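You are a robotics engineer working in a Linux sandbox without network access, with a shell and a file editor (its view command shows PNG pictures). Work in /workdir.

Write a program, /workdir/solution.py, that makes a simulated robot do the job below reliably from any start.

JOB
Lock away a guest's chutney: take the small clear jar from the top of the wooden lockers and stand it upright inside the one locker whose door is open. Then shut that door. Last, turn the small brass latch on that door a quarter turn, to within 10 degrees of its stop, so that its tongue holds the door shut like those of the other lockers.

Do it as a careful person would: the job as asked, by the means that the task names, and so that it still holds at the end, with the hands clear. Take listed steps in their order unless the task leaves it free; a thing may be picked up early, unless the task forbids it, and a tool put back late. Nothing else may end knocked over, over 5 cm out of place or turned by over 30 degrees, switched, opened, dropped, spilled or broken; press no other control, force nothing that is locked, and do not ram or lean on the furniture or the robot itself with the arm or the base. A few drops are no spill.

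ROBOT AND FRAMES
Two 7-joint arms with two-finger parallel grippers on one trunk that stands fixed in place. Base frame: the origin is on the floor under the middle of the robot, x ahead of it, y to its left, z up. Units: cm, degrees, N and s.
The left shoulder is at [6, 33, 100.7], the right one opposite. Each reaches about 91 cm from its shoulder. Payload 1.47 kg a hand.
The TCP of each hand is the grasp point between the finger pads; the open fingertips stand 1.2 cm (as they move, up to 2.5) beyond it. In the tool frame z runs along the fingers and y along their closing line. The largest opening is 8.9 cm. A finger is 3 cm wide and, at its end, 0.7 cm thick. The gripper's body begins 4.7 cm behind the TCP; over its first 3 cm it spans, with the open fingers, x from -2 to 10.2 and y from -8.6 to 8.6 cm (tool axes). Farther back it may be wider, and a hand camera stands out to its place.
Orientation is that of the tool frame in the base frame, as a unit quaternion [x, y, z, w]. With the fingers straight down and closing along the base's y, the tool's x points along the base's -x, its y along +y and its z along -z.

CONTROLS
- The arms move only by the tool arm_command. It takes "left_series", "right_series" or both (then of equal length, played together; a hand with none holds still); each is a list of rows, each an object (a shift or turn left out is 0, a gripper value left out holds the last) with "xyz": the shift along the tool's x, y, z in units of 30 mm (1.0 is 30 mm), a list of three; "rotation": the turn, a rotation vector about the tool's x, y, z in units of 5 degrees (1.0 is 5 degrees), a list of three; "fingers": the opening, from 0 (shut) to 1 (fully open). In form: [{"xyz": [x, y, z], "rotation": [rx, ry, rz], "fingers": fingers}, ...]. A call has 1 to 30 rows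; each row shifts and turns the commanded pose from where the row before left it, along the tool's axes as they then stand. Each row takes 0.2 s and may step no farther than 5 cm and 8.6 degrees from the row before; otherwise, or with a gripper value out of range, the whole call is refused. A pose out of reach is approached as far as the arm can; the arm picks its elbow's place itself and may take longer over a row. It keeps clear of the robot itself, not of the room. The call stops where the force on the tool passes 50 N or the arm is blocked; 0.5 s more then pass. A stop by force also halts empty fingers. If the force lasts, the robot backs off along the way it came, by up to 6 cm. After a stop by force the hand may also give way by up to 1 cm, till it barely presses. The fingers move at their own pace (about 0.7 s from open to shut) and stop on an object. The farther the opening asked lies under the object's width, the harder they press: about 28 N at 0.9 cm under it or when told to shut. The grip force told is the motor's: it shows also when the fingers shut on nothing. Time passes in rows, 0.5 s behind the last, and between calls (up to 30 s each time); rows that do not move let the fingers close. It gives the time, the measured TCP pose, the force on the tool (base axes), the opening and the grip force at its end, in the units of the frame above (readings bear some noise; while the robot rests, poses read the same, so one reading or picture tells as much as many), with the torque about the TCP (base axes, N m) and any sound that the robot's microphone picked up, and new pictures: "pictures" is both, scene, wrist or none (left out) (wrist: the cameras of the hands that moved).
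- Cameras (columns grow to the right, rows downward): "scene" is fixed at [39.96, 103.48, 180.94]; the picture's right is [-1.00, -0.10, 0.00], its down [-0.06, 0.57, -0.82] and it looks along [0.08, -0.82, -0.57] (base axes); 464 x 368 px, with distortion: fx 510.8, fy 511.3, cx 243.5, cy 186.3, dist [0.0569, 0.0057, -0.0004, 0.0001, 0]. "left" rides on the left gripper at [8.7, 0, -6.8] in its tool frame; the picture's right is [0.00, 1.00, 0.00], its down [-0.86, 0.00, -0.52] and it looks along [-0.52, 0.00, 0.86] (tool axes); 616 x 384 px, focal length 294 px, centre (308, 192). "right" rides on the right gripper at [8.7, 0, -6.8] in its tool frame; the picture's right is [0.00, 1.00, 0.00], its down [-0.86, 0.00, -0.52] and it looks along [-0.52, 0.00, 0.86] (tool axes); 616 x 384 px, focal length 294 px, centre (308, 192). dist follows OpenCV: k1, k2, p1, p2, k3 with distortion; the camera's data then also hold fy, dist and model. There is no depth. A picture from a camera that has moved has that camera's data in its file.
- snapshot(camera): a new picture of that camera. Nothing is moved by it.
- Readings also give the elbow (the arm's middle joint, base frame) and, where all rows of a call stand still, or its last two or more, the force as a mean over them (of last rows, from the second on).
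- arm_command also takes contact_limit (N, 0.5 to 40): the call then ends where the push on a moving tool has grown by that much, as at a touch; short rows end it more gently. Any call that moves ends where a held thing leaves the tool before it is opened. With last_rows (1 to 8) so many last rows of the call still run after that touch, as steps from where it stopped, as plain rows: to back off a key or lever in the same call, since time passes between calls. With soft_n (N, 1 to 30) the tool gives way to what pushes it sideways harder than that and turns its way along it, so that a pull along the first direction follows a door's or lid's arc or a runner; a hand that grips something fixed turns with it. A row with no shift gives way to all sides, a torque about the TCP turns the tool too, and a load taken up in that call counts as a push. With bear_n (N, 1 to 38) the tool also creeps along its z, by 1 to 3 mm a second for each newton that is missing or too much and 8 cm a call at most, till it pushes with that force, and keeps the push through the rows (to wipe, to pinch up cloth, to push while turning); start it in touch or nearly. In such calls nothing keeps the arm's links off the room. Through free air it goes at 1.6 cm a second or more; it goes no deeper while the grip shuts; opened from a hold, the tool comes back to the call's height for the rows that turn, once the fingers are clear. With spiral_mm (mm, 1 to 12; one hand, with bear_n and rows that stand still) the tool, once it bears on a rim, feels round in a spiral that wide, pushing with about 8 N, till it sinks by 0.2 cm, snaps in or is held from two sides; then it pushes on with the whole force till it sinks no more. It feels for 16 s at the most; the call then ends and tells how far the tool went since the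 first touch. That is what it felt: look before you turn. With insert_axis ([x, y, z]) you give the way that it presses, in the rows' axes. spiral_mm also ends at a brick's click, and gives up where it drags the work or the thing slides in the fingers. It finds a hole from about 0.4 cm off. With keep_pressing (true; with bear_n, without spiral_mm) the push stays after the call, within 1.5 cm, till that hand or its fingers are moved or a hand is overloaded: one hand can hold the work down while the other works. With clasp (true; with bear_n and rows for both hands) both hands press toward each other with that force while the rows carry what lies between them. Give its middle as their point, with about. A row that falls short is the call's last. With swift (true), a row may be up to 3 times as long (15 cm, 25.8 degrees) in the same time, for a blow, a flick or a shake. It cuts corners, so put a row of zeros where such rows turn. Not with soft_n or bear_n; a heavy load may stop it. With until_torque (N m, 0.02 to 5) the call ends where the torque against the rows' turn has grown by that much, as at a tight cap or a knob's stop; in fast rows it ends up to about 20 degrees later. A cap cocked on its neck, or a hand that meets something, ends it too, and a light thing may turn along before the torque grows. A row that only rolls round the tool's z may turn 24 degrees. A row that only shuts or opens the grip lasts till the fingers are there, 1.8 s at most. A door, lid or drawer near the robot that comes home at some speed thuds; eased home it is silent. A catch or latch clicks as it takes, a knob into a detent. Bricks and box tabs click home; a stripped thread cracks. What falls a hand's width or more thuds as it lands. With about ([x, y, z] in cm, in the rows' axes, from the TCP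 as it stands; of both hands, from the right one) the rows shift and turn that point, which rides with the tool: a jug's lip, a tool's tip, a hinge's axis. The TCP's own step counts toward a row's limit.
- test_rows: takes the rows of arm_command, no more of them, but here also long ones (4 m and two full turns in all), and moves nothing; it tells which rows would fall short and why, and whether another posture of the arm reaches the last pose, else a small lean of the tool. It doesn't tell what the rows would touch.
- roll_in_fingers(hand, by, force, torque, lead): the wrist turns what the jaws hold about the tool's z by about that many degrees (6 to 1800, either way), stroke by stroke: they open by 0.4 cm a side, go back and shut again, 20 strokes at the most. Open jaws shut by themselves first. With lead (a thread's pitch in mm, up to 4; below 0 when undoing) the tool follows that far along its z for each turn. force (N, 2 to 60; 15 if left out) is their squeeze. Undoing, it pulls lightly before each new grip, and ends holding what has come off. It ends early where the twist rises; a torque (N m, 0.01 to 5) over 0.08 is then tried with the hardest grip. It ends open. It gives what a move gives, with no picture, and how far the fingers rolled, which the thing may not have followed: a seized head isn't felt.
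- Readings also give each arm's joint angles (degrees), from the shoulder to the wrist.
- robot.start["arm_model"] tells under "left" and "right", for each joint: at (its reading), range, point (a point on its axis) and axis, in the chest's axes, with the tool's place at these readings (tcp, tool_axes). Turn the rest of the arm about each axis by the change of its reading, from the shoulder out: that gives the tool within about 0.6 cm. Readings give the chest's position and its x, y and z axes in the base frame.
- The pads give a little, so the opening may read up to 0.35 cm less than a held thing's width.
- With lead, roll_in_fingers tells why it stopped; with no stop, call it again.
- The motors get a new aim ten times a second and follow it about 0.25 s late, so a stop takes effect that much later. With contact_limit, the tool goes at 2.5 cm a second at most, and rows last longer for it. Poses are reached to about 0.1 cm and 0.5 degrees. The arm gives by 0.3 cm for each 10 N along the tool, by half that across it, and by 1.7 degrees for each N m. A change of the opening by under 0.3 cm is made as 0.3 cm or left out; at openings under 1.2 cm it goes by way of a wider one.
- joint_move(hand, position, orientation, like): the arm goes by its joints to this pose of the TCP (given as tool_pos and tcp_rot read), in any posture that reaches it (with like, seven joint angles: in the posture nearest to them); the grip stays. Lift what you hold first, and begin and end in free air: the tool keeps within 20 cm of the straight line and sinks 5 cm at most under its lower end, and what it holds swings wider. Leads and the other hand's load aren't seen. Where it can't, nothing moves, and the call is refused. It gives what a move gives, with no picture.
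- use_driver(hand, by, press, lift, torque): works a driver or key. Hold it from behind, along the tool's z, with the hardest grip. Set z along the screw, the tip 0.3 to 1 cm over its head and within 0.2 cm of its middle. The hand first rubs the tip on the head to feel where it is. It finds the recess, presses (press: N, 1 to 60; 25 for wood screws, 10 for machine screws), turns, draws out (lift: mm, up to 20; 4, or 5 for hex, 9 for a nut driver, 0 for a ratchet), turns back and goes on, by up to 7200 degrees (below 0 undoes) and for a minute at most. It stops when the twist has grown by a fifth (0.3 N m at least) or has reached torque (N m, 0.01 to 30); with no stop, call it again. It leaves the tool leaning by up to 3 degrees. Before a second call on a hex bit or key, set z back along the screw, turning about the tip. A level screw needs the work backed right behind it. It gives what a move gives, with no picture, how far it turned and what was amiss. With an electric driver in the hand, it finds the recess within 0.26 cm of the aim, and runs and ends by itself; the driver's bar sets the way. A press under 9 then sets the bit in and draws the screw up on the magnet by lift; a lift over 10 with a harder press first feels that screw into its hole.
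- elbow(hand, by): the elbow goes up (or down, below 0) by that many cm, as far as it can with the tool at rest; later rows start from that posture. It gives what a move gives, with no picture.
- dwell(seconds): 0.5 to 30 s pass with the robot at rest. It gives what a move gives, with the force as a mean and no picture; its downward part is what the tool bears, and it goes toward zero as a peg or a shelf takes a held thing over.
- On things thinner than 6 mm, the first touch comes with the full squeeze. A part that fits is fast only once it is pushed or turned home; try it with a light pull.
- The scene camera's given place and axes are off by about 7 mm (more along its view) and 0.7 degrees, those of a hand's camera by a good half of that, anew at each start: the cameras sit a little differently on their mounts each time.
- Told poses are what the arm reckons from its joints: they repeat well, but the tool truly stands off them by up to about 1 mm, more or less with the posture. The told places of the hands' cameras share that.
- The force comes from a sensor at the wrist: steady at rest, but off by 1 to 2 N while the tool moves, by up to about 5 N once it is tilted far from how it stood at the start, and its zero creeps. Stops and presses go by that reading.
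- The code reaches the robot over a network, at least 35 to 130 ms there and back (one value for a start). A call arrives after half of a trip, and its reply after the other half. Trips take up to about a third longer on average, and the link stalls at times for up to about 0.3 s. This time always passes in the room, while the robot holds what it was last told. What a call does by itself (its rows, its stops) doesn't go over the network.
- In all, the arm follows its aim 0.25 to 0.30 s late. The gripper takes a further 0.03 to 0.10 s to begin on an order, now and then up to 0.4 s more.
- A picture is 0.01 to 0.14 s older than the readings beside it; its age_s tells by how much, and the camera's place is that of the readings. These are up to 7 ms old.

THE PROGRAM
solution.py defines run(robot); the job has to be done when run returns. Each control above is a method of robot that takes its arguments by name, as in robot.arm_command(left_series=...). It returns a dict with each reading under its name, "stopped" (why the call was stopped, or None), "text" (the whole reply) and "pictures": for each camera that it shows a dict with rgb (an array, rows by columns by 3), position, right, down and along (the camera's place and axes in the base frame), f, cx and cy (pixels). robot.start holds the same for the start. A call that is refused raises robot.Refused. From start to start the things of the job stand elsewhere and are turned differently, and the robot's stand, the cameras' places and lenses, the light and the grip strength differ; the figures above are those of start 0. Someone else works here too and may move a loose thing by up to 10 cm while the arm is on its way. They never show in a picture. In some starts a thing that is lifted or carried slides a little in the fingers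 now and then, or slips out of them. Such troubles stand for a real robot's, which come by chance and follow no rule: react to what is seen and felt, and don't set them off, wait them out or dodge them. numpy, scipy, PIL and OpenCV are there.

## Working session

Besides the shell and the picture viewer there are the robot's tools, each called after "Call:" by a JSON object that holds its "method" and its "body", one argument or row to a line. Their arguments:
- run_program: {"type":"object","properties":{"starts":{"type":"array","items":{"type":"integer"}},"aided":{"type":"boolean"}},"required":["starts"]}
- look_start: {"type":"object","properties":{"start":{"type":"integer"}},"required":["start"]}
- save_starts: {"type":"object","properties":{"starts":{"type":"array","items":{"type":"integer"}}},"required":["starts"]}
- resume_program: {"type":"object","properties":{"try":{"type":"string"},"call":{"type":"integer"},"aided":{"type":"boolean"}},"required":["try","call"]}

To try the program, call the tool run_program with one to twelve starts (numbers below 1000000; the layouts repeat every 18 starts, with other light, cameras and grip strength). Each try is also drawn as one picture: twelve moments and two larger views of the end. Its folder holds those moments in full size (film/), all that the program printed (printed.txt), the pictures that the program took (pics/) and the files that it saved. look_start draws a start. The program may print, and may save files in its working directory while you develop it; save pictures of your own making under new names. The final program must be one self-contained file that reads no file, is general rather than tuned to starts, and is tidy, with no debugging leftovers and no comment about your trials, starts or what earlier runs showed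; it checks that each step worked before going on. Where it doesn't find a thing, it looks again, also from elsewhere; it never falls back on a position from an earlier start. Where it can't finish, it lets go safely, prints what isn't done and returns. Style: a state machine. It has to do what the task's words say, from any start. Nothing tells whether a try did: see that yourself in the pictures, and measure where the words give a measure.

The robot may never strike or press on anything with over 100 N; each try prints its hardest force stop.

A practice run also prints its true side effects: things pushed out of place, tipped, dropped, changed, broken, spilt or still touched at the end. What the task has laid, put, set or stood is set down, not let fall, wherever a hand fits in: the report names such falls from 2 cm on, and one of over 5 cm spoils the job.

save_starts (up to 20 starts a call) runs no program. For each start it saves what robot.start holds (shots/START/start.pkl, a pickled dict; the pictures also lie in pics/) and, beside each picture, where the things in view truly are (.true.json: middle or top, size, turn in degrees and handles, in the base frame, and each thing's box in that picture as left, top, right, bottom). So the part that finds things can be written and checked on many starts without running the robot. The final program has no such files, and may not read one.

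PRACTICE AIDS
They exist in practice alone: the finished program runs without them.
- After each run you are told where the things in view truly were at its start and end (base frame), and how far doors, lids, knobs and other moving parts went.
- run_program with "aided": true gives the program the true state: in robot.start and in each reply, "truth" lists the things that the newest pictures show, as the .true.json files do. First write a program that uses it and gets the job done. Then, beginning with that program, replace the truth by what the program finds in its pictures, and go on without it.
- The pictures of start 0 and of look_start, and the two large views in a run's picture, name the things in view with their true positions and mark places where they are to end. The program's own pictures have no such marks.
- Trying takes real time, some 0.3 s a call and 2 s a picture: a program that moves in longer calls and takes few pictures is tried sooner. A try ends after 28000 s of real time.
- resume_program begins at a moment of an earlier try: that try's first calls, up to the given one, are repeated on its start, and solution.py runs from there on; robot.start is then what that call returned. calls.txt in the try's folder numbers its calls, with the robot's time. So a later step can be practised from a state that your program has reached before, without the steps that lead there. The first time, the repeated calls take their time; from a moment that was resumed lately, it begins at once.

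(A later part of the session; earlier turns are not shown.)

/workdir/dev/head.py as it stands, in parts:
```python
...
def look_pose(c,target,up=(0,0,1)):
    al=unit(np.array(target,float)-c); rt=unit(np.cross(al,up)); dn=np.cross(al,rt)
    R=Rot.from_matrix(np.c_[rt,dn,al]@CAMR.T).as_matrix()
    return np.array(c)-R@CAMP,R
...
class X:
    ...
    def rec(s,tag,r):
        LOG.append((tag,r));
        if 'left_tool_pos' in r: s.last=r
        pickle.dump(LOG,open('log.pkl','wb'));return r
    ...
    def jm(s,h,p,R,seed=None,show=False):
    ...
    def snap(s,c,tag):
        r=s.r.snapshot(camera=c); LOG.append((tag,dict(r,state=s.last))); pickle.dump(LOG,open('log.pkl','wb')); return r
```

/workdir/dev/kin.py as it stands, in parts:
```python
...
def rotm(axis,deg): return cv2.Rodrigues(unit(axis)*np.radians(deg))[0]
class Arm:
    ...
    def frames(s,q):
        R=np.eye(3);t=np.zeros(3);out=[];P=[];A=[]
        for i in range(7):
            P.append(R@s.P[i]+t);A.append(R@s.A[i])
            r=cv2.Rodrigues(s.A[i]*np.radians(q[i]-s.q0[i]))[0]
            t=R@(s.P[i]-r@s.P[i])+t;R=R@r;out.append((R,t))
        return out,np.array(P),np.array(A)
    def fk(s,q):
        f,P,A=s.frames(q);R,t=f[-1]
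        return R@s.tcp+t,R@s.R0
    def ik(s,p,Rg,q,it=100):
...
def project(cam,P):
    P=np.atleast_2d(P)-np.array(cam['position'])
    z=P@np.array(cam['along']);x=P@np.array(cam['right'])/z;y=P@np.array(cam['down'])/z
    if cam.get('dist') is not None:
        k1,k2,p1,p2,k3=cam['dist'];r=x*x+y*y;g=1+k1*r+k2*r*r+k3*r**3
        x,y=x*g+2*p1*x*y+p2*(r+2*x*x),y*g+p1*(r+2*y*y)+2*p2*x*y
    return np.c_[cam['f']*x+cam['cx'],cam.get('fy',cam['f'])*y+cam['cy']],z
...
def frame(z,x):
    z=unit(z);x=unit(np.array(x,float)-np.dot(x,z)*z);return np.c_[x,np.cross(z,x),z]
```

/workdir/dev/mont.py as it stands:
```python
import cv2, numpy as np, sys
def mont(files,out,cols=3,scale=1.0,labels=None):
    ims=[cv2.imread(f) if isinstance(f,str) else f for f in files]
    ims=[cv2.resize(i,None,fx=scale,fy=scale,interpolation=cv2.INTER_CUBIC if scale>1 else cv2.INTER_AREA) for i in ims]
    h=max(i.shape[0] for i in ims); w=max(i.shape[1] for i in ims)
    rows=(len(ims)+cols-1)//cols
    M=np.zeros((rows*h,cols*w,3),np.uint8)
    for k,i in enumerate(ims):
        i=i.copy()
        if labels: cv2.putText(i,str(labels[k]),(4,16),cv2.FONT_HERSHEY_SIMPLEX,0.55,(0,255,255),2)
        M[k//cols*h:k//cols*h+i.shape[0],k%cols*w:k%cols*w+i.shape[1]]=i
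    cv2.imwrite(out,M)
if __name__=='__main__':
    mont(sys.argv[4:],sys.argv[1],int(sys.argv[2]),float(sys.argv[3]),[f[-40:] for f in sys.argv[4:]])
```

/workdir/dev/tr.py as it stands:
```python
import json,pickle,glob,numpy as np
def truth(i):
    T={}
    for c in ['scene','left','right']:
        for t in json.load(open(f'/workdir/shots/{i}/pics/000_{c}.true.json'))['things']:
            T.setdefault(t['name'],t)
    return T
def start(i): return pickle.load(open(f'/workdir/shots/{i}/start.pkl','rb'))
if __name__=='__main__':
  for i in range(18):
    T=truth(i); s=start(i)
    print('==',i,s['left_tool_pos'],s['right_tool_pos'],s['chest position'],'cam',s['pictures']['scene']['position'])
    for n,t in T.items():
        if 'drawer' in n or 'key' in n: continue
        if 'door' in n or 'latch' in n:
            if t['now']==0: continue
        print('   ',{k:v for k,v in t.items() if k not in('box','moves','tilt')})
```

```bash
cd /workdir; ls -R runs/003_start1; grep -v '^\(left_\|right_\|chest\)' runs/003_start1/printed.txt | cut -c1-700; cat runs/003_start1/calls.txt | cut -c1-200
```

```text
runs/003_start1:
calls.txt
film
film.png
log.pkl
pics
printed.txt
solution.py

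runs/003_start1/film:
00_0s.png
01_0s.png
02_6s.png
03_6s.png
04_13s.png
05_13s.png
06_20s.png
07_20s.png
08_20s.png
09_20s.png
10_21s.png
11_21s.png

runs/003_start1/pics:
000_left.json
000_left.png
000_right.json
000_right.png
000_scene.json
000_scene.png
003_right.json
003_right.png
005_right.json
005_right.png
008_right.json
008_right.png
010_right.json
010_right.png
012_right.json
012_right.png
014_right.json
014_right.png
017_right.json
017_right.png
018_left.json
018_left.png
024_scene.json
024_scene.png
026_left.json
026_left.png
028_left.json
028_left.png
030_left.json
030_left.png
032_left.json
032_left.png
jm left [ 34  12 126] want [  55.4  -13.1  -14.1   80.1   -3.4  112.6 -139.6] got [  55.   -13.1  -13.9   79.9   -3.3  112.7 -139.8] 1.7 None fkerr [ 0.01 -0.01  0.03]
time: 1.7
refused right [ 34.  -16.4 132.5] it found no way there; nothing moved
taken dict_keys(['stopped', 'text', 'taken', 'truth', 'pictures'])
jm left [ 34  12 126] want [ 49.7 -12.9  -9.8  80.2  -2.3 112.5 -95.7] got [ 48.8 -12.7  -9.2  80.   -2.2 112.5 -96.1] 4.1 None fkerr [ 0.04  0.03 -0.02]
jm left [ 34  12 126] want [ 43.7 -12.7  -5.2  80.2  -1.2 112.5 -51.9] got [ 42.8 -12.6  -4.5  80.   -1.1 112.6 -52. ] 5.8 None fkerr [-0.01 -0.    0.02]
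jm left [ 34  12 126] want [ 37.8 -12.6  -0.7  80.2  -0.2 112.4  -8. ] got [ 3.700e+01 -1.250e+01  0.000e+00  7.990e+01 -1.000e-01  1.127e+02
 -7.900e+00] 7.5 None fkerr [-0.04 -0.02  0.04]
jm left [ 34  12 126] want [ 32.  -12.7   3.7  80.2   0.9 112.5  36. ] got [ 31.3 -12.5   4.3  79.9   1.  112.7  36.1] 9.1 None fkerr [-0.01  0.01  0.01]
time: 10.5
left joints allow a turn about the tool's z of: [220.0, -140.0]
jm left [ 34  12 126] want [ 41.3 -12.7  -3.4  80.2  -0.8 112.5 -52.3] got [ 39.9 -12.6  -2.2  80.2  -0.6 112.5 -52.6] 13.1 None fkerr [-0.01 -0.04 -0.04]
{'stopped': None, 'text': 'left hand would fall short: row 3 (row 3: the arm is stretched; short by 39.4 cm and 0.0 degrees; no clear posture reaches the last pose from here)', 'left hand would fall short': 'row 3 (row 3: the arm is stretched; short by 39.4 cm and 0.0 degrees; no clear posture reaches the last pose from here)', 'truth': [{'name': 'chutney jar', 'centre': [79.8, -6.7, 110.5], 'size': [6.2, 6.2, 9.8], 'yaw': 20.0, 'tilt': 0, 'foot_top_z': [105.6, 115.4]}, {'name': 'room one locker', 'top': [71.8, 3.0, 73.6], 'size': [20.0, 24.0], 'yaw': 0.0}, {'name': 'room one locker door', 'centre': [42.5, 15.7, 88.8], 'handles': [[29.9, 17.6, 82.5]], 'moves': 'turns', 'axis': [0.0, 0.0, -1.
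time: 15.4
time: 16.8
left joints allow a turn about the tool's z of: [160.0, -220.0]
time: 20.1
left joints allow a turn about the tool's z of: [160.0, -220.0]
refused left [ 34.2  33.  140.9] it found no way there; nothing moved
refused left [ 25.9  52.9 140.9] it found no way there; nothing moved
refused left [  6.   61.2 140.9] it found no way there; nothing moved
refused left [-13.9  52.9 140.9] it found no way there; nothing moved
1 1.7 s joint_move
2 1.8 s snapshot
3 4.1 s joint_move
4 4.2 s snapshot
5 5.8 s joint_move
6 5.8 s snapshot
7 7.5 s joint_move
8 7.5 s snapshot
9 9.1 s joint_move
10 9.2 s snapshot
11 10.5 s arm_command
12 10.6 s snapshot
13 13.1 s joint_move
14 13.1 s snapshot
15 13.2 s snapshot
16 13.2 s test_rows
17 15.4 s elbow
18 16.8 s arm_command
19 20.1 s arm_command
20 20.2 s snapshot
21 20.3 s snapshot
22 20.4 s snapshot
23 20.5 s snapshot
24 20.6 s snapshot
```

```bash
cd /workdir; cat > dev/t.py <<'E'
import sys; sys.path.insert(0,'dev')
from tr import *
exec(open('dev/kin.py').read()); exec(open('dev/head.py').read())
np.set_printoptions(precision=1,suppress=True)
s=start(1)
def test(side,q0,p,R):
    a=Arm(s,side); q=a.ik(p,R,q0,300); print(side,p,'from',np.array(q0),'to',q)
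    for t in np.linspace(0,1,6): print('   ',a.fk(q0+t*(q-q0))[0])
p,R=look_pose(np.array([34.,-26,138]),[34,12,132]); test('right',np.array(s['right_joint angles']),p,R)
for yaw in (0,45):
    d=np.array([np.cos(np.radians(yaw)),np.sin(np.radians(yaw)),0]); c=np.array([6,33,150.])+d*22
    p,R=look_pose(c,c+d*50+[0,0,-35]); test('left',np.array([150.1, -26.6, -63.3, 52.2, -34.6, 135.1, -26.6]),p,R)
E
python3 dev/t.py; grep -A12 'time: 13.1\|time: 15.4' runs/003_start1/printed.txt | head -30
```

```text
right [ 34.  -16.4 132.5] from [  58.4  -13.3  -20.1   83.7   -4.7  108.7 -142.7] to [  31.4  -46.6  -31.6  143.2   91.6   82.3 -104.5]
    [ 36.8 -13.3 124. ]
    [ 33.4 -11.6 122.1]
    [ 30.8 -10.  123.1]
    [ 30.2  -9.7 126.3]
    [ 31.4 -11.7 130. ]
    [ 34.  -16.4 132.5]
left [ 34.2  33.  140.9] from [150.1 -26.6 -63.3  52.2 -34.6 135.1 -26.6] to [ 89.3 -80.5  -5.4 132.3 -90.1  87.9  51.7]
    [ 34.  12. 132.]
    [ 40.3  14.5 128.8]
    [ 44.   18.3 128.3]
    [ 44.8  23.1 131. ]
    [ 41.7  28.6 136. ]
    [ 34.2  33.  140.9]
left [ 25.9  52.9 140.9] from [150.1 -26.6 -63.3  52.2 -34.6 135.1 -26.6] to [  79.3  -82.1    0.8  133.4 -109.5  119.3   47.1]
    [ 34.  12. 132.]
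    [ 40.5  18.7 128.4]
    [ 44.1  26.9 127.8]
    [ 43.9  36.3 130.5]
    [ 38.2  46.  135.6]
    [ 25.9  52.9 140.9]
time: 15.4
left_tool_pos: [33.99, 11.99, 126.01]
left_tcp_rot: [0.707, -0.707, 0.0, -0.001]
left_contact_force: [0.1, -0.3, 0.1]
left_torque: [0.04, 0.0, 0.01]
left_opening: 0.0
left_grasp_force: 23.1
left_joint angles: [136.6, -39.0, -48.6, 76.9, -35.6, 125.6, -17.4]
left_elbow: [20.21, 41.02, 125.61]
right_tool_pos: [36.82, -13.35, 123.99]
right_tcp_rot: [0.0, 1.0, 0.0, 0.0]
right_contact_force: [0.2, 0.0, 0.2]
right_torque: [0.0, 0.01, 0.0]
```

View /workdir/runs/003_start1/film.png

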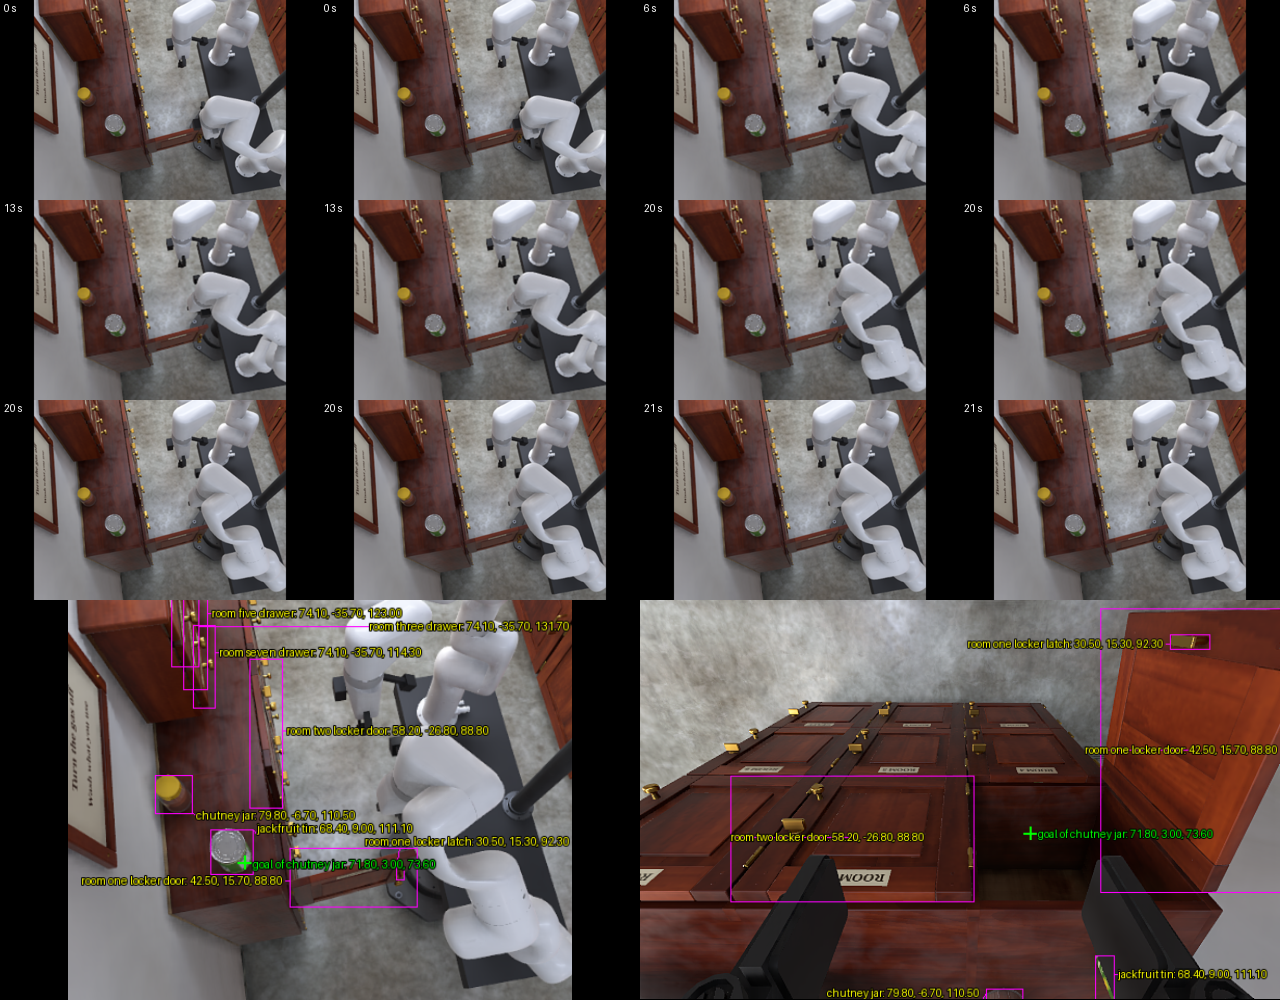

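```bash
cd /workdir; cat > dev/ex2.py <<'E'
def steps(x,h,q1,n=None,snap=None):
    q0=x.q(h); n=n or int(np.ceil(np.abs(q1-q0).max()/25))
    for t in np.linspace(0,1,n+1)[1:]:
        q=q0+t*(q1-q0); p,R=x.arms[h].fk(q)
        if not x.jm(h,p,R,q):
            pc,Rc=np.array(x.last[h+'_tool_pos']),Rot.from_quat(x.last[h+'_tcp_rot']).as_matrix()
            r=x.r.test_rows(**{h+'_series':[{'xyz':list(Rc.T@(p-pc)/3),'rotation':list(np.degrees(Rot.from_matrix(Rc.T@R).as_rotvec())/5)}]})
            print('   want',np.round(q),r['text']); 
            continue
        if snap: x.snap(snap,'step')
def run(robot):
    np.set_printoptions(precision=1,suppress=True)
    x=X(robot)
    steps(x,'right',np.array([  31.4,-46.6,-31.6,143.2,91.6,82.3,-104.5]))
    x.snap('scene','a'); x.snap('right','a')
    steps(x,'left',np.array([ 89.3,-80.5,-5.4,132.3,-90.1,87.9,51.7]))
    x.snap('scene','a'); x.snap('left','a')
E
cat dev/kin.py dev/head.py dev/ex2.py > solution.py
```

```text
(no output)
```

Call:
{"method": "run_program", "body": {
  "starts": [1]
}}

```text
start 1: the program ran to its end; ended at 14 s after 17 calls; force stops 0; side effects: none; picture: runs/004_start1/film.png
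truly, at the start (base frame, cm): chutney jar middle [79.8, -6.7, 110.5], turned 20.0 degrees; room one locker top [71.8, 3.0, 73.6], turned 0.0 degrees; room one locker door middle [42.5, 15.7, 88.8], turned to 85.0 degrees (shut 0.0, open 95.0); room one locker latch middle [30.5, 15.3, 92.3], turned to 90.0 degrees (shut 0.0, open 90.0); jackfruit tin middle [68.4, 9.0, 111.1], turned 0.0 degrees; room two locker door middle [58.2, -26.8, 88.8], turned to 0.0 degrees (shut 0.0, open 95.0); room five drawer middle [74.1, -35.7, 123.0], slid to 0.0 (shut 0.0, open 8.9); room three drawer middle [74.1, -35.7, 131.7], slid to 0.0 (shut 0.0, open 8.9); room seven drawer middle [74.1, -35.7, 114.3], slid to 0.0 (shut 0.0, open 8.9)
truly, at the end (base frame, cm): chutney jar middle [79.8, -6.7, 110.5], turned 20.0 degrees; room one locker top [71.8, 3.0, 73.6], turned 0.0 degrees; room one locker door middle [42.5, 15.7, 88.8], turned to 85.0 degrees (shut 0.0, open 95.0); room one locker latch middle [30.5, 15.3, 92.3], turned to 90.0 degrees (shut 0.0, open 90.0)
truly, parts that move: room one locker door turns from 0 (shut) to 95 (open) degrees: 85 at the start, 85 to 85 on the way, 85 at the end; room one locker latch turns from 0 (shut) to 90 (open) degrees: 90 at the start, 90 to 90 on the way, 90 at the end; room two locker door turns from 0 (shut) to 95 (open) degrees: 0 at the start, 0 to 0 on the way, 0 at the end; room five drawer slides from 0 (shut) to 89 (open) mm: 0 at the start, 0 to 0 on the way, 0 at the end; room three drawer slides from 0 (shut) to 89 (open) mm: 0 at the start, 0 to 0 on the way, 0 at the end; room seven drawer slides from 0 (shut) to 89 (open) mm: 0 at the start, 0 to 0 on the way, 0 at the end
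jm right [ 32.6 -11.2 122.1] want [  51.6  -21.6  -23.    98.6   19.4  102.1 -133.1] got [  51.2  -21.6  -22.7   98.7   19.5  102.1 -133.4] 1.2 None fkerr [ 0. -0. -0.]
jm right [ 30.2  -9.6 124.6] want [  44.9  -30.   -25.8  113.4   43.4   95.5 -123.6] got [  45.   -29.9  -25.8  113.3   43.3   95.4 -123.4] 2.5 None fkerr [0. 0. 0.]
jm right [ 31.  -11.  129.2] want [  38.2  -38.3  -28.7  128.3   67.5   88.9 -114. ] got [  38.1  -38.1  -28.8  128.1   67.4   89.2 -113.7] 3.7 None fkerr [ 0. -0. -0.]
refused right [ 34.  -16.4 132.5] it found no way there; nothing moved
   want [  31.  -47.  -32.  143.   92.   82. -104.] every row is in reach
jm left [ 33.6  22.6 127.9] want [  57.9  -27.9  -16.5   89.1  -17.2  112.8 -121.8] got [  58.4  -28.   -16.8   89.   -17.4  112.9 -121.3] 5.1 None fkerr [0.  0.1 0. ]
jm left [ 34.   24.9 128.8] want [ 62.4 -35.4 -14.9  95.2 -27.6 109.3 -97. ] got [ 60.2 -35.2 -14.   95.4 -26.7 108.7 -97.9] 6.3 None fkerr [-0. -0.  0.]
jm left [ 34.7  27.  130. ] want [ 66.9 -42.9 -13.3 101.4 -38.  105.7 -72.2] got [ 63.8 -42.6 -12.4 101.8 -36.6 104.4 -73.4] 7.5 None fkerr [-0.  0. -0.]
jm left [ 35.3  28.7 131.7] want [ 71.4 -50.4 -11.8 107.6 -48.4 102.2 -47.4] got [ 67.6 -50.1 -11.  108.2 -46.7 100.  -48.9] 8.8 None fkerr [ 0.  0. -0.]
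jm left [ 35.8  30.1 133.8] want [ 75.8 -58.  -10.2 113.8 -58.9  98.6 -22.7] got [ 71.4 -57.4  -9.7 114.2 -56.5  95.6 -24.1] 10.0 None fkerr [0. 0. 0.]
jm left [ 35.9  31.2 136.1] want [ 80.3 -65.5  -8.6 120.  -69.3  95.    2.1] got [ 78.3 -65.1  -8.5 120.1 -68.1  93.6   1.9] 11.3 None fkerr [-0. -0. -0.]
jm left [ 35.4  32.1 138.5] want [ 84.8 -73.   -7.  126.1 -79.7  91.5  26.9] got [ 80.  -72.3  -7.4 126.2 -77.1  87.4  26.1] 12.5 None fkerr [-0.  0.  0.]
jm left [ 34.2  33.  140.8] want [ 89.3 -80.5  -5.4 132.3 -90.1  87.9  51.7] got [ 89.7 -80.6  -5.3 132.3 -90.3  88.3  51.8] 13.8 None fkerr [-0. -0. -0.]
```

```bash
cd /workdir; ls runs/004_start1/pics/*.png; python3 dev/mont.py dev/a.png 2 1.4 $(ls runs/004_start1/pics/*.png | tail -4)
```

```text
runs/004_start1/pics/000_left.png
runs/004_start1/pics/000_right.png
runs/004_start1/pics/000_scene.png
runs/004_start1/pics/006_scene.png
runs/004_start1/pics/007_right.png
runs/004_start1/pics/017_scene.png
runs/004_start1/pics/018_left.png
```

View /workdir/dev/a.png

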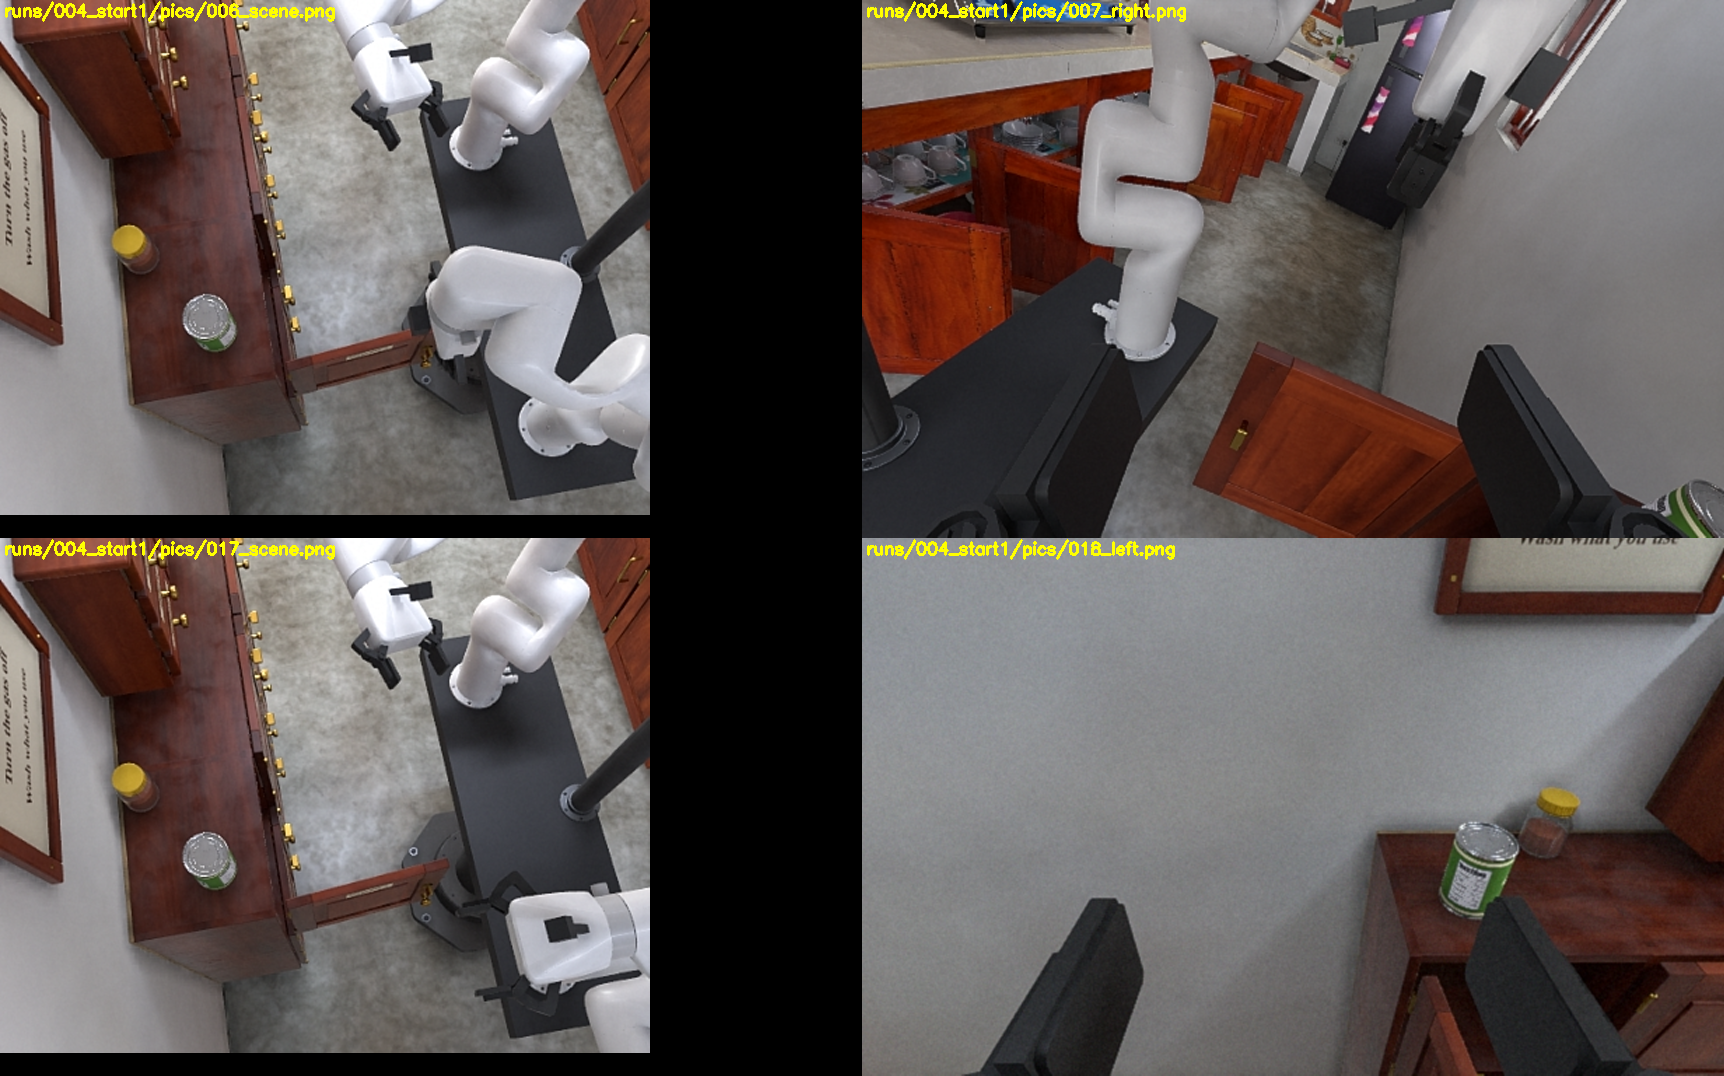

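```bash
cd /workdir; cat >> dev/head.py <<'E'
def steps(x,h,q1,n=None,snap=None):
    q0=x.q(h); n=n or int(np.ceil(np.abs(q1-q0).max()/25))
    for t in np.linspace(0,1,n+1)[1:]:
        q=q0+t*(q1-q0); p,R=x.arms[h].fk(q)
        if not x.jm(h,p,R,q):
            print('   want',np.round(q)); cart(x,h,p,R); print('   cart got',x.q(h))
        if snap: x.snap(snap,'step')
def pose(x,h): return np.array(x.last[h+'_tool_pos']),Rot.from_quat(x.last[h+'_tcp_rot']).as_matrix()
def cart(x,h,p,R,step=2.5,ang=6,**kw):
    pc,Rc=pose(x,h); w=Rot.from_matrix(Rc.T@R).as_rotvec()
    n=max(1,int(np.ceil(max(np.linalg.norm(p-pc)/step,np.degrees(np.linalg.norm(w))/ang))))
    rows=[]
    for k in range(n):
        Rk=Rc@Rot.from_rotvec(w*k/n).as_matrix()
        rows.append({'xyz':[float(v) for v in Rk.T@(p-pc)/n/3],'rotation':[float(v) for v in np.degrees(w)/n/5]})
    for k in range(0,n,30):
        r=x.rec('cart',x.r.arm_command(**{h+'_series':rows[k:k+30]},**kw))
        if r['stopped']: print('STOP',r['stopped']);break
    return r
def goto(x,h,p,R,seed=None):
    q=x.arms[h].ik(np.array(p,float),R,x.q(h) if seed is None else seed,400)
    if q is None: print('NOIK',p);return
    steps(x,h,q)
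E
cat > dev/ex3.py <<'E'
def run(robot):
    np.set_printoptions(precision=1,suppress=True)
    x=X(robot)
    down=frame([0,0,-1],[-1,0,0])
    goto(x,'left',[44,16,126],down)
    goto(x,'right',*look_pose(np.array([44.,-22,136]),[44,16,129]))
    x.snap('right','h0')
    for a in (45,90,135,180):
        goto(x,'left',[44,16,126],down@rotm([0,0,1],-a)); x.snap('right','h%d'%a)
    x.rec('ac',robot.arm_command(left_series=[{'fingers':0}]))
    x.snap('right','h180c')
    goto(x,'left',[44,16,126],down@rotm([0,0,1],-90)); x.snap('right','h90c')
    x.snap('left','own_c')
    x.rec('ac',robot.arm_command(left_series=[{'fingers':0.5}]));x.snap('right','h90half');x.snap('left','own_half')
    x.rec('ac',robot.arm_command(left_series=[{'fingers':1}]))
    for c,t in (([50,-20,155],[30,20,140]),([30,-15,165],[25,25,135]),([35,-15,120],[20,30,125])):
        goto(x,'right',*look_pose(np.array(c,float),t)); x.snap('right','arm');x.snap('scene','arm')
E
cat dev/kin.py dev/head.py dev/ex3.py > solution.py
cat > dev/dry.py <<'E'
import sys; sys.path.insert(0,'dev')
from tr import *
exec(open('solution.py').read())
import pickle as _p
class pickle:
    dump=staticmethod(lambda *a:None)
_open=open
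def open(*a): return None
class Fake:
    Refused=KeyError
    def __init__(s,i): s.start=start(i); s.st=dict(s.start); s.arms={h:Arm(s.start,h) for h in('left','right')}
    def joint_move(s,hand,position,orientation,like=None):
        s.st=dict(s.st); s.st[hand+'_joint angles']=like; s.st[hand+'_tool_pos']=position; s.st[hand+'_tcp_rot']=orientation
        print('      pts',np.round(s.arms[hand].frames(like)[1][[3,4,6]]).tolist()); return s.st
    def snapshot(s,camera): return {}
    def arm_command(s,**k): return s.st
run(Fake(int(sys.argv[1])))
E
python3 dev/dry.py 1 | cut -c1-100
```

```text
      pts [[11.0, 30.0, 130.0], [37.0, 19.0, 151.0], [44.0, 16.0, 141.0]]
jm left [ 44.  16. 126.] want [  52.1    1.1  -28.6   65.6    0.6  113.5 -156.3] got [  52.1    1.1 
      pts [[6.0, -37.0, 130.0], [34.0, -21.0, 144.0], [38.0, -14.0, 135.0]]
jm right [ 34.1  -9.9 121.2] want [  55.3  -15.3  -24.2   92.8   15.7  104.5 -136.7] got [  55.3  -1
      pts [[5.0, -38.0, 130.0], [36.0, -25.0, 140.0], [39.0, -15.0, 132.0]]
jm right [ 32.8  -6.9 121.5] want [  52.1  -17.3  -28.2  101.9   36.   100.4 -130.7] got [  52.1  -1
      pts [[4.0, -39.0, 130.0], [38.0, -29.0, 135.0], [40.0, -18.0, 130.0]]
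jm right [ 34.   -5.6 124.3] want [  49.   -19.3  -32.3  111.    56.4   96.2 -124.7] got [  49.   -1
      pts [[4.0, -40.0, 130.0], [38.0, -33.0, 130.0], [42.0, -22.0, 128.0]]
jm right [ 38.1  -7.2 127.9] want [  45.9  -21.3  -36.3  120.1   76.7   92.1 -118.7] got [  45.9  -2
      pts [[2.0, -41.0, 129.0], [37.0, -37.0, 124.0], [44.0, -27.0, 125.0]]
jm right [ 44.  -12.6 130.3] want [  42.8  -23.4  -40.4  129.3   97.1   87.9 -112.6] got [  42.8  -2
      pts [[11.0, 30.0, 130.0], [37.0, 19.0, 151.0], [44.0, 16.0, 141.0]]
jm left [ 44.  16. 126.] want [  52.3    1.1  -28.8   65.6    0.6  113.5 -133.8] got [  52.3    1.1 
      pts [[11.0, 30.0, 130.0], [37.0, 19.0, 151.0], [44.0, 16.0, 141.0]]
jm left [ 44.  16. 126.] want [  52.5    1.1  -29.1   65.6    0.6  113.5 -111.3] got [  52.5    1.1 
      pts [[11.0, 30.0, 130.0], [37.0, 19.0, 151.0], [44.0, 16.0, 141.0]]
jm left [ 44.  16. 126.] want [ 52.7   1.1 -29.3  65.6   0.6 113.5 -88.8] got [ 52.7   1.1 -29.3  65
      pts [[11.0, 30.0, 130.0], [37.0, 19.0, 151.0], [44.0, 16.0, 141.0]]
jm left [ 44.  16. 126.] want [ 52.9   1.1 -29.5  65.6   0.6 113.5 -66.3] got [ 52.9   1.1 -29.5  65
      pts [[11.0, 30.0, 130.0], [37.0, 19.0, 151.0], [44.0, 16.0, 141.0]]
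jm left [ 44.  16. 126.] want [ 53.2   1.1 -29.7  65.6   0.6 113.5 -43.8] got [ 53.2   1.1 -29.7  65
      pts [[11.0, 30.0, 130.0], [37.0, 19.0, 151.0], [44.0, 16.0, 141.0]]
jm left [ 44.  16. 126.] want [ 53.4   1.1 -30.   65.6   0.6 113.5 -21.3] got [ 53.4   1.1 -30.   65
      pts [[11.0, 30.0, 130.0], [37.0, 19.0, 151.0], [44.0, 16.0, 141.0]]
jm left [ 44.  16. 126.] want [ 53.6   1.1 -30.2  65.6   0.6 113.5   1.2] got [ 53.6   1.1 -30.2  65
      pts [[11.0, 30.0, 130.0], [37.0, 19.0, 151.0], [44.0, 16.0, 141.0]]
jm left [ 44.  16. 126.] want [ 53.8   1.1 -30.4  65.6   0.6 113.5  23.6] got [ 53.8   1.1 -30.4  65
      pts [[11.0, 30.0, 130.0], [37.0, 19.0, 151.0], [44.0, 16.0, 141.0]]
jm left [ 44.  16. 126.] want [ 53.7   1.1 -30.3  65.6   0.6 113.5   1.2] got [ 53.7   1.1 -30.3  65
      pts [[11.0, 30.0, 130.0], [37.0, 19.0, 151.0], [44.0, 16.0, 141.0]]
jm left [ 44.  16. 126.] want [ 53.5   1.1 -30.1  65.6   0.6 113.5 -21.3] got [ 53.5   1.1 -30.1  65
      pts [[11.0, 30.0, 130.0], [37.0, 19.0, 151.0], [44.0, 16.0, 141.0]]
jm left [ 44.  16. 126.] want [ 53.4   1.1 -29.9  65.6   0.6 113.5 -43.8] got [ 53.4   1.1 -29.9  65
      pts [[11.0, 30.0, 130.0], [37.0, 19.0, 151.0], [44.0, 16.0, 141.0]]
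jm left [ 44.  16. 126.] want [ 53.2   1.  -29.8  65.6   0.6 113.5 -66.3] got [ 53.2   1.  -29.8  65
      pts [[8.0, -37.0, 130.0], [43.0, -40.0, 130.0], [50.0, -30.0, 133.0]]
jm right [ 48.8 -16.5 139.8] want [ 41.   -9.3 -46.2 109.8 108.  101.6 -97.8] got [ 41.   -9.3 -46.2
      pts [[13.0, -33.0, 130.0], [47.0, -40.0, 135.0], [52.0, -30.0, 140.0]]
jm right [ 49.1 -16.7 146.4] want [ 39.1   4.8 -52.   90.4 118.9 115.3 -83. ] got [ 39.1   4.8 -52. 
      pts [[18.0, -29.0, 128.0], [50.0, -37.0, 140.0], [53.0, -25.0, 145.0]]
jm right [ 46.2 -12.4 148. ] want [ 37.3  18.9 -57.8  71.  129.8 129.  -68.2] got [ 37.3  18.9 -57.8
      pts [[13.0, -32.0, 130.0], [44.0, -34.0, 145.0], [47.0, -23.0, 149.0]]
jm right [ 41.8  -9.4 151. ] want [ 42.    3.7 -47.3  74.3 108.1 113.5 -64.1] got [ 42.    3.7 -47.3
      pts [[7.0, -36.0, 130.0], [36.0, -34.0, 150.0], [40.0, -22.0, 153.0]]
jm right [ 35.9  -7.9 153. ] want [ 46.6 -11.5 -36.8  77.5  86.4  97.9 -60. ] got [ 46.6 -11.5 -36.8
      pts [[2.0, -41.0, 129.0], [26.0, -35.0, 154.0], [31.0, -24.0, 157.0]]
jm right [ 29.3  -9.1 155.7] want [ 51.2 -26.6 -26.3  80.8  64.7  82.3 -55.9] got [ 51.2 -26.6 -26.3
      pts [[4.0, -42.0, 129.0], [35.0, -32.0, 143.0], [39.0, -21.0, 144.0]]
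jm right [ 33.8  -6.4 144.1] want [ 59.7 -24.8 -37.9  98.1  73.1  88.7 -77. ] got [ 59.7 -24.8 -37.9
      pts [[7.0, -42.0, 129.0], [40.0, -30.0, 131.0], [42.0, -18.0, 131.0]]
jm right [ 34.9  -4.8 133.6] want [ 68.1 -22.9 -49.5 115.3  81.4  95.1 -98.1] got [ 68.1 -22.9 -49.5
      pts [[9.0, -42.0, 129.0], [39.0, -29.0, 118.0], [40.0, -16.0, 119.0]]
jm right [ 33.8  -4.3 124.6] want [  76.6  -21.   -61.1  132.6   89.7  101.4 -119.2] got [  76.6  -2
      pts [[10.0, -41.0, 129.0], [34.0, -28.0, 107.0], [35.0, -16.0, 108.0]]
jm right [ 31.6  -4.9 117.2] want [  85.   -19.1  -72.7  149.8   98.1  107.8 -140.2] got [  85.   -1
```

Call:
{"method": "run_program", "body": {
  "starts": [1]
}}

```text
start 1: the program ran to its end; ended at 38 s after 47 calls; force stops 0; side effects: none; picture: runs/005_start1/film.png
truly, at the start (base frame, cm): chutney jar middle [79.8, -6.7, 110.5], turned 20.0 degrees; room one locker top [71.8, 3.0, 73.6], turned 0.0 degrees; room one locker door middle [42.5, 15.7, 88.8], turned to 85.0 degrees (shut 0.0, open 95.0); room one locker latch middle [30.5, 15.3, 92.3], turned to 90.0 degrees (shut 0.0, open 90.0); jackfruit tin middle [68.4, 9.0, 111.1], turned 0.0 degrees; room two locker door middle [58.2, -26.8, 88.8], turned to 0.0 degrees (shut 0.0, open 95.0); room five drawer middle [74.1, -35.7, 123.0], slid to 0.0 (shut 0.0, open 8.9); room three drawer middle [74.1, -35.7, 131.7], slid to 0.0 (shut 0.0, open 8.9); room seven drawer middle [74.1, -35.7, 114.3], slid to 0.0 (shut 0.0, open 8.9)
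truly, at the end (base frame, cm): chutney jar middle [79.8, -6.7, 110.5], turned 20.0 degrees; room one locker door middle [42.5, 15.7, 88.8], turned to 85.0 degrees (shut 0.0, open 95.0); room one locker latch middle [30.5, 15.3, 92.3], turned to 90.0 degrees (shut 0.0, open 90.0); jackfruit tin middle [68.4, 9.0, 111.1], turned 0.0 degrees; room two locker door middle [58.2, -26.8, 88.8], turned to 0.0 degrees (shut 0.0, open 95.0)
truly, parts that move: room one locker door turns from 0 (shut) to 95 (open) degrees: 85 at the start, 85 to 85 on the way, 85 at the end; room one locker latch turns from 0 (shut) to 90 (open) degrees: 90 at the start, 90 to 90 on the way, 90 at the end; room two locker door turns from 0 (shut) to 95 (open) degrees: 0 at the start, 0 to 0 on the way, 0 at the end; room five drawer slides from 0 (shut) to 89 (open) mm: 0 at the start, 0 to 0 on the way, 0 at the end; room three drawer slides from 0 (shut) to 89 (open) mm: 0 at the start, 0 to 0 on the way, 0 at the end; room seven drawer slides from 0 (shut) to 89 (open) mm: 0 at the start, 0 to 0 on the way, 0 at the end; room one drawer slides from 0 (shut) to 89 (open) mm: 0 at the start, 0 to 0 on the way, 0 at the end
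6.] want [ 47.6   1.1 -24.1  65.4   0.5 113.7   1.3] got [ 46.9   1.3 -23.5  65.2   0.5 113.8   1.4] 15.6 None fkerr [ 0.   0.  -0.1]
jm left [ 44.  16. 126.] want [ 47.9   1.  -24.3  65.6   0.5 113.5  23.8] got [ 46.5   1.3 -23.1  65.2   0.5 113.8  23.7] 16.8 None fkerr [ 0.   0.  -0.1]
jm left [ 44.  16. 126.] want [ 46.3   1.2 -22.9  65.3   0.5 113.7   1.3] got [ 45.7   1.2 -22.3  65.2   0.5 113.8   1.2] 19.4 None fkerr [-0.   0.1  0. ]
jm left [ 44.  16. 126.] want [ 46.2   1.1 -22.7  65.4   0.5 113.7 -21.2] got [ 45.    1.2 -21.4  65.2   0.4 113.7 -21.2] 20.7 None fkerr [-0. -0.  0.]
jm left [ 44.  16. 126.] want [ 46.    1.1 -22.5  65.5   0.4 113.6 -43.7] got [ 44.2   1.1 -20.6  65.3   0.3 113.6 -43.7] 21.9 None fkerr [-0.  0.  0.]
jm left [ 44.  16. 126.] want [ 45.9   1.  -22.3  65.6   0.4 113.5 -66.2] got [ 43.5   1.1 -19.8  65.4   0.3 113.5 -66.1] 23.1 None fkerr [ 0. -0. -0.]
jm right [ 48.8 -16.5 139.8] want [ 40.9  -9.4 -46.1 109.8 107.9 101.5 -97.7] got [ 40.3  -9.4 -45.5 109.7 107.7 101.3 -97.5] 26.7 None fkerr [-0.  0.  0.]
jm right [ 49.1 -16.7 146.4] want [ 39.1   4.8 -52.   90.4 118.8 115.3 -82.9] got [ 37.6   4.3 -50.3  90.3 118.2 114.9 -82.9] 27.9 None fkerr [-0.1 -0.   0.1]
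jm right [ 46.2 -12.4 148. ] want [ 37.3  18.9 -57.8  71.  129.8 129.  -68.2] got [ 34.6  17.2 -53.   71.2 126.5 127.6 -69.1] 29.0 None fkerr [-0.   0.1 -0. ]
jm right [ 41.4  -9.3 151. ] want [ 39.3   2.8 -43.8  74.4 106.4 112.9 -64.8] got [ 38.5   2.8 -43.   74.3 106.4 112.9 -64.7] 30.3 None fkerr [ 0.  0. -0.]
jm right [ 35.5  -7.9 153.1] want [ 44.  -11.6 -34.6  77.5  86.3  98.1 -60.6] got [ 42.7 -11.5 -33.8  77.6  86.7  98.5 -60.6] 31.5 None fkerr [ 0.  -0.1  0.1]
jm right [ 29.3  -9.1 155.7] want [ 48.7 -26.1 -25.4  80.7  66.2  83.4 -56.3] got [ 47.9 -26.  -24.9  80.8  66.5  83.4 -56.6] 32.6 None fkerr [ 0. -0.  0.]
jm right [ 33.7  -5.9 143.8] want [ 55.6 -23.1 -35.5  98.1  75.   90.7 -77.3] got [ 54.1 -22.5 -34.7  98.1  75.9  91.4 -77.8] 33.9 None fkerr [-0.  0. -0.]
jm right [ 34.6  -4.3 133.2] want [ 63.3 -20.2 -46.1 115.4  83.4  97.9 -98.1] got [ 60.7 -19.7 -44.1 115.6  84.1  98.5 -98.3] 35.1 None fkerr [-0.  0.  0.]
jm right [ 33.6  -4.  124.4] want [  71.1  -17.3  -56.7  132.7   91.9  105.2 -118.8] got [  68.6  -16.1  -54.9  132.8   92.6  106.5 -118.8] 36.3 None fkerr [-0.   0.  -0.1]
jm right [ 31.6  -4.9 117.2] want [  78.8  -14.3  -67.3  150.   100.3  112.4 -139.6] got [  75.9  -13.   -64.7  150.   101.   113.8 -139.1] 37.4 None fkerr [-0.  0.  0.]
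```

```bash
cd /workdir; grep -c refused runs/005_start1/printed.txt; grep -A2 refused runs/005_start1/printed.txt; cat > dev/ov1.py <<'E'
import sys; sys.path.insert(0,'dev')
from kin import *; from mont import mont; import pickle
L=pickle.load(open('runs/005_start1/log.pkl','rb'))
ims=[]
for tag,r in L:
    if tag in('h0','h90','h180c','h90c'):
        cam=r['pictures']['right']; st=r['state']; p=np.array(st['left_tool_pos']);R=Rot.from_quat(st['left_tcp_rot']).as_matrix()
        S=3; im=cv2.resize(cam['rgb'][...,::-1].copy(),None,fx=S,fy=S,interpolation=cv2.INTER_CUBIC)
        ax=0 if tag in('h0','h180c') else 1
        def P(a,z):
            v=np.zeros(3);v[ax]=a;v[2]=z
            return tuple(((project(cam,p+R@v)[0][0])*S).astype(int))
        ov=im.copy()
        for a in range(-12,13,2):
            cv2.line(ov,P(a,-24),P(a,4),(0,255,0) if a else (0,0,255),1); cv2.putText(im,str(a),P(a,5),0,0.4,(0,255,255),1)
        for z in range(-24,5,2):
            cv2.line(ov,P(-12,z),P(12,z),(0,255,0) if z else (0,0,255),1); cv2.putText(im,str(z),P(13,z),0,0.4,(0,255,255),1)
        im=cv2.addWeighted(im,0.6,ov,0.4,0)
        ims.append(im[0:800,550:1300])
mont(ims,'dev/a.png',2)
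E
python3 dev/ov1.py
```

```text
0
```

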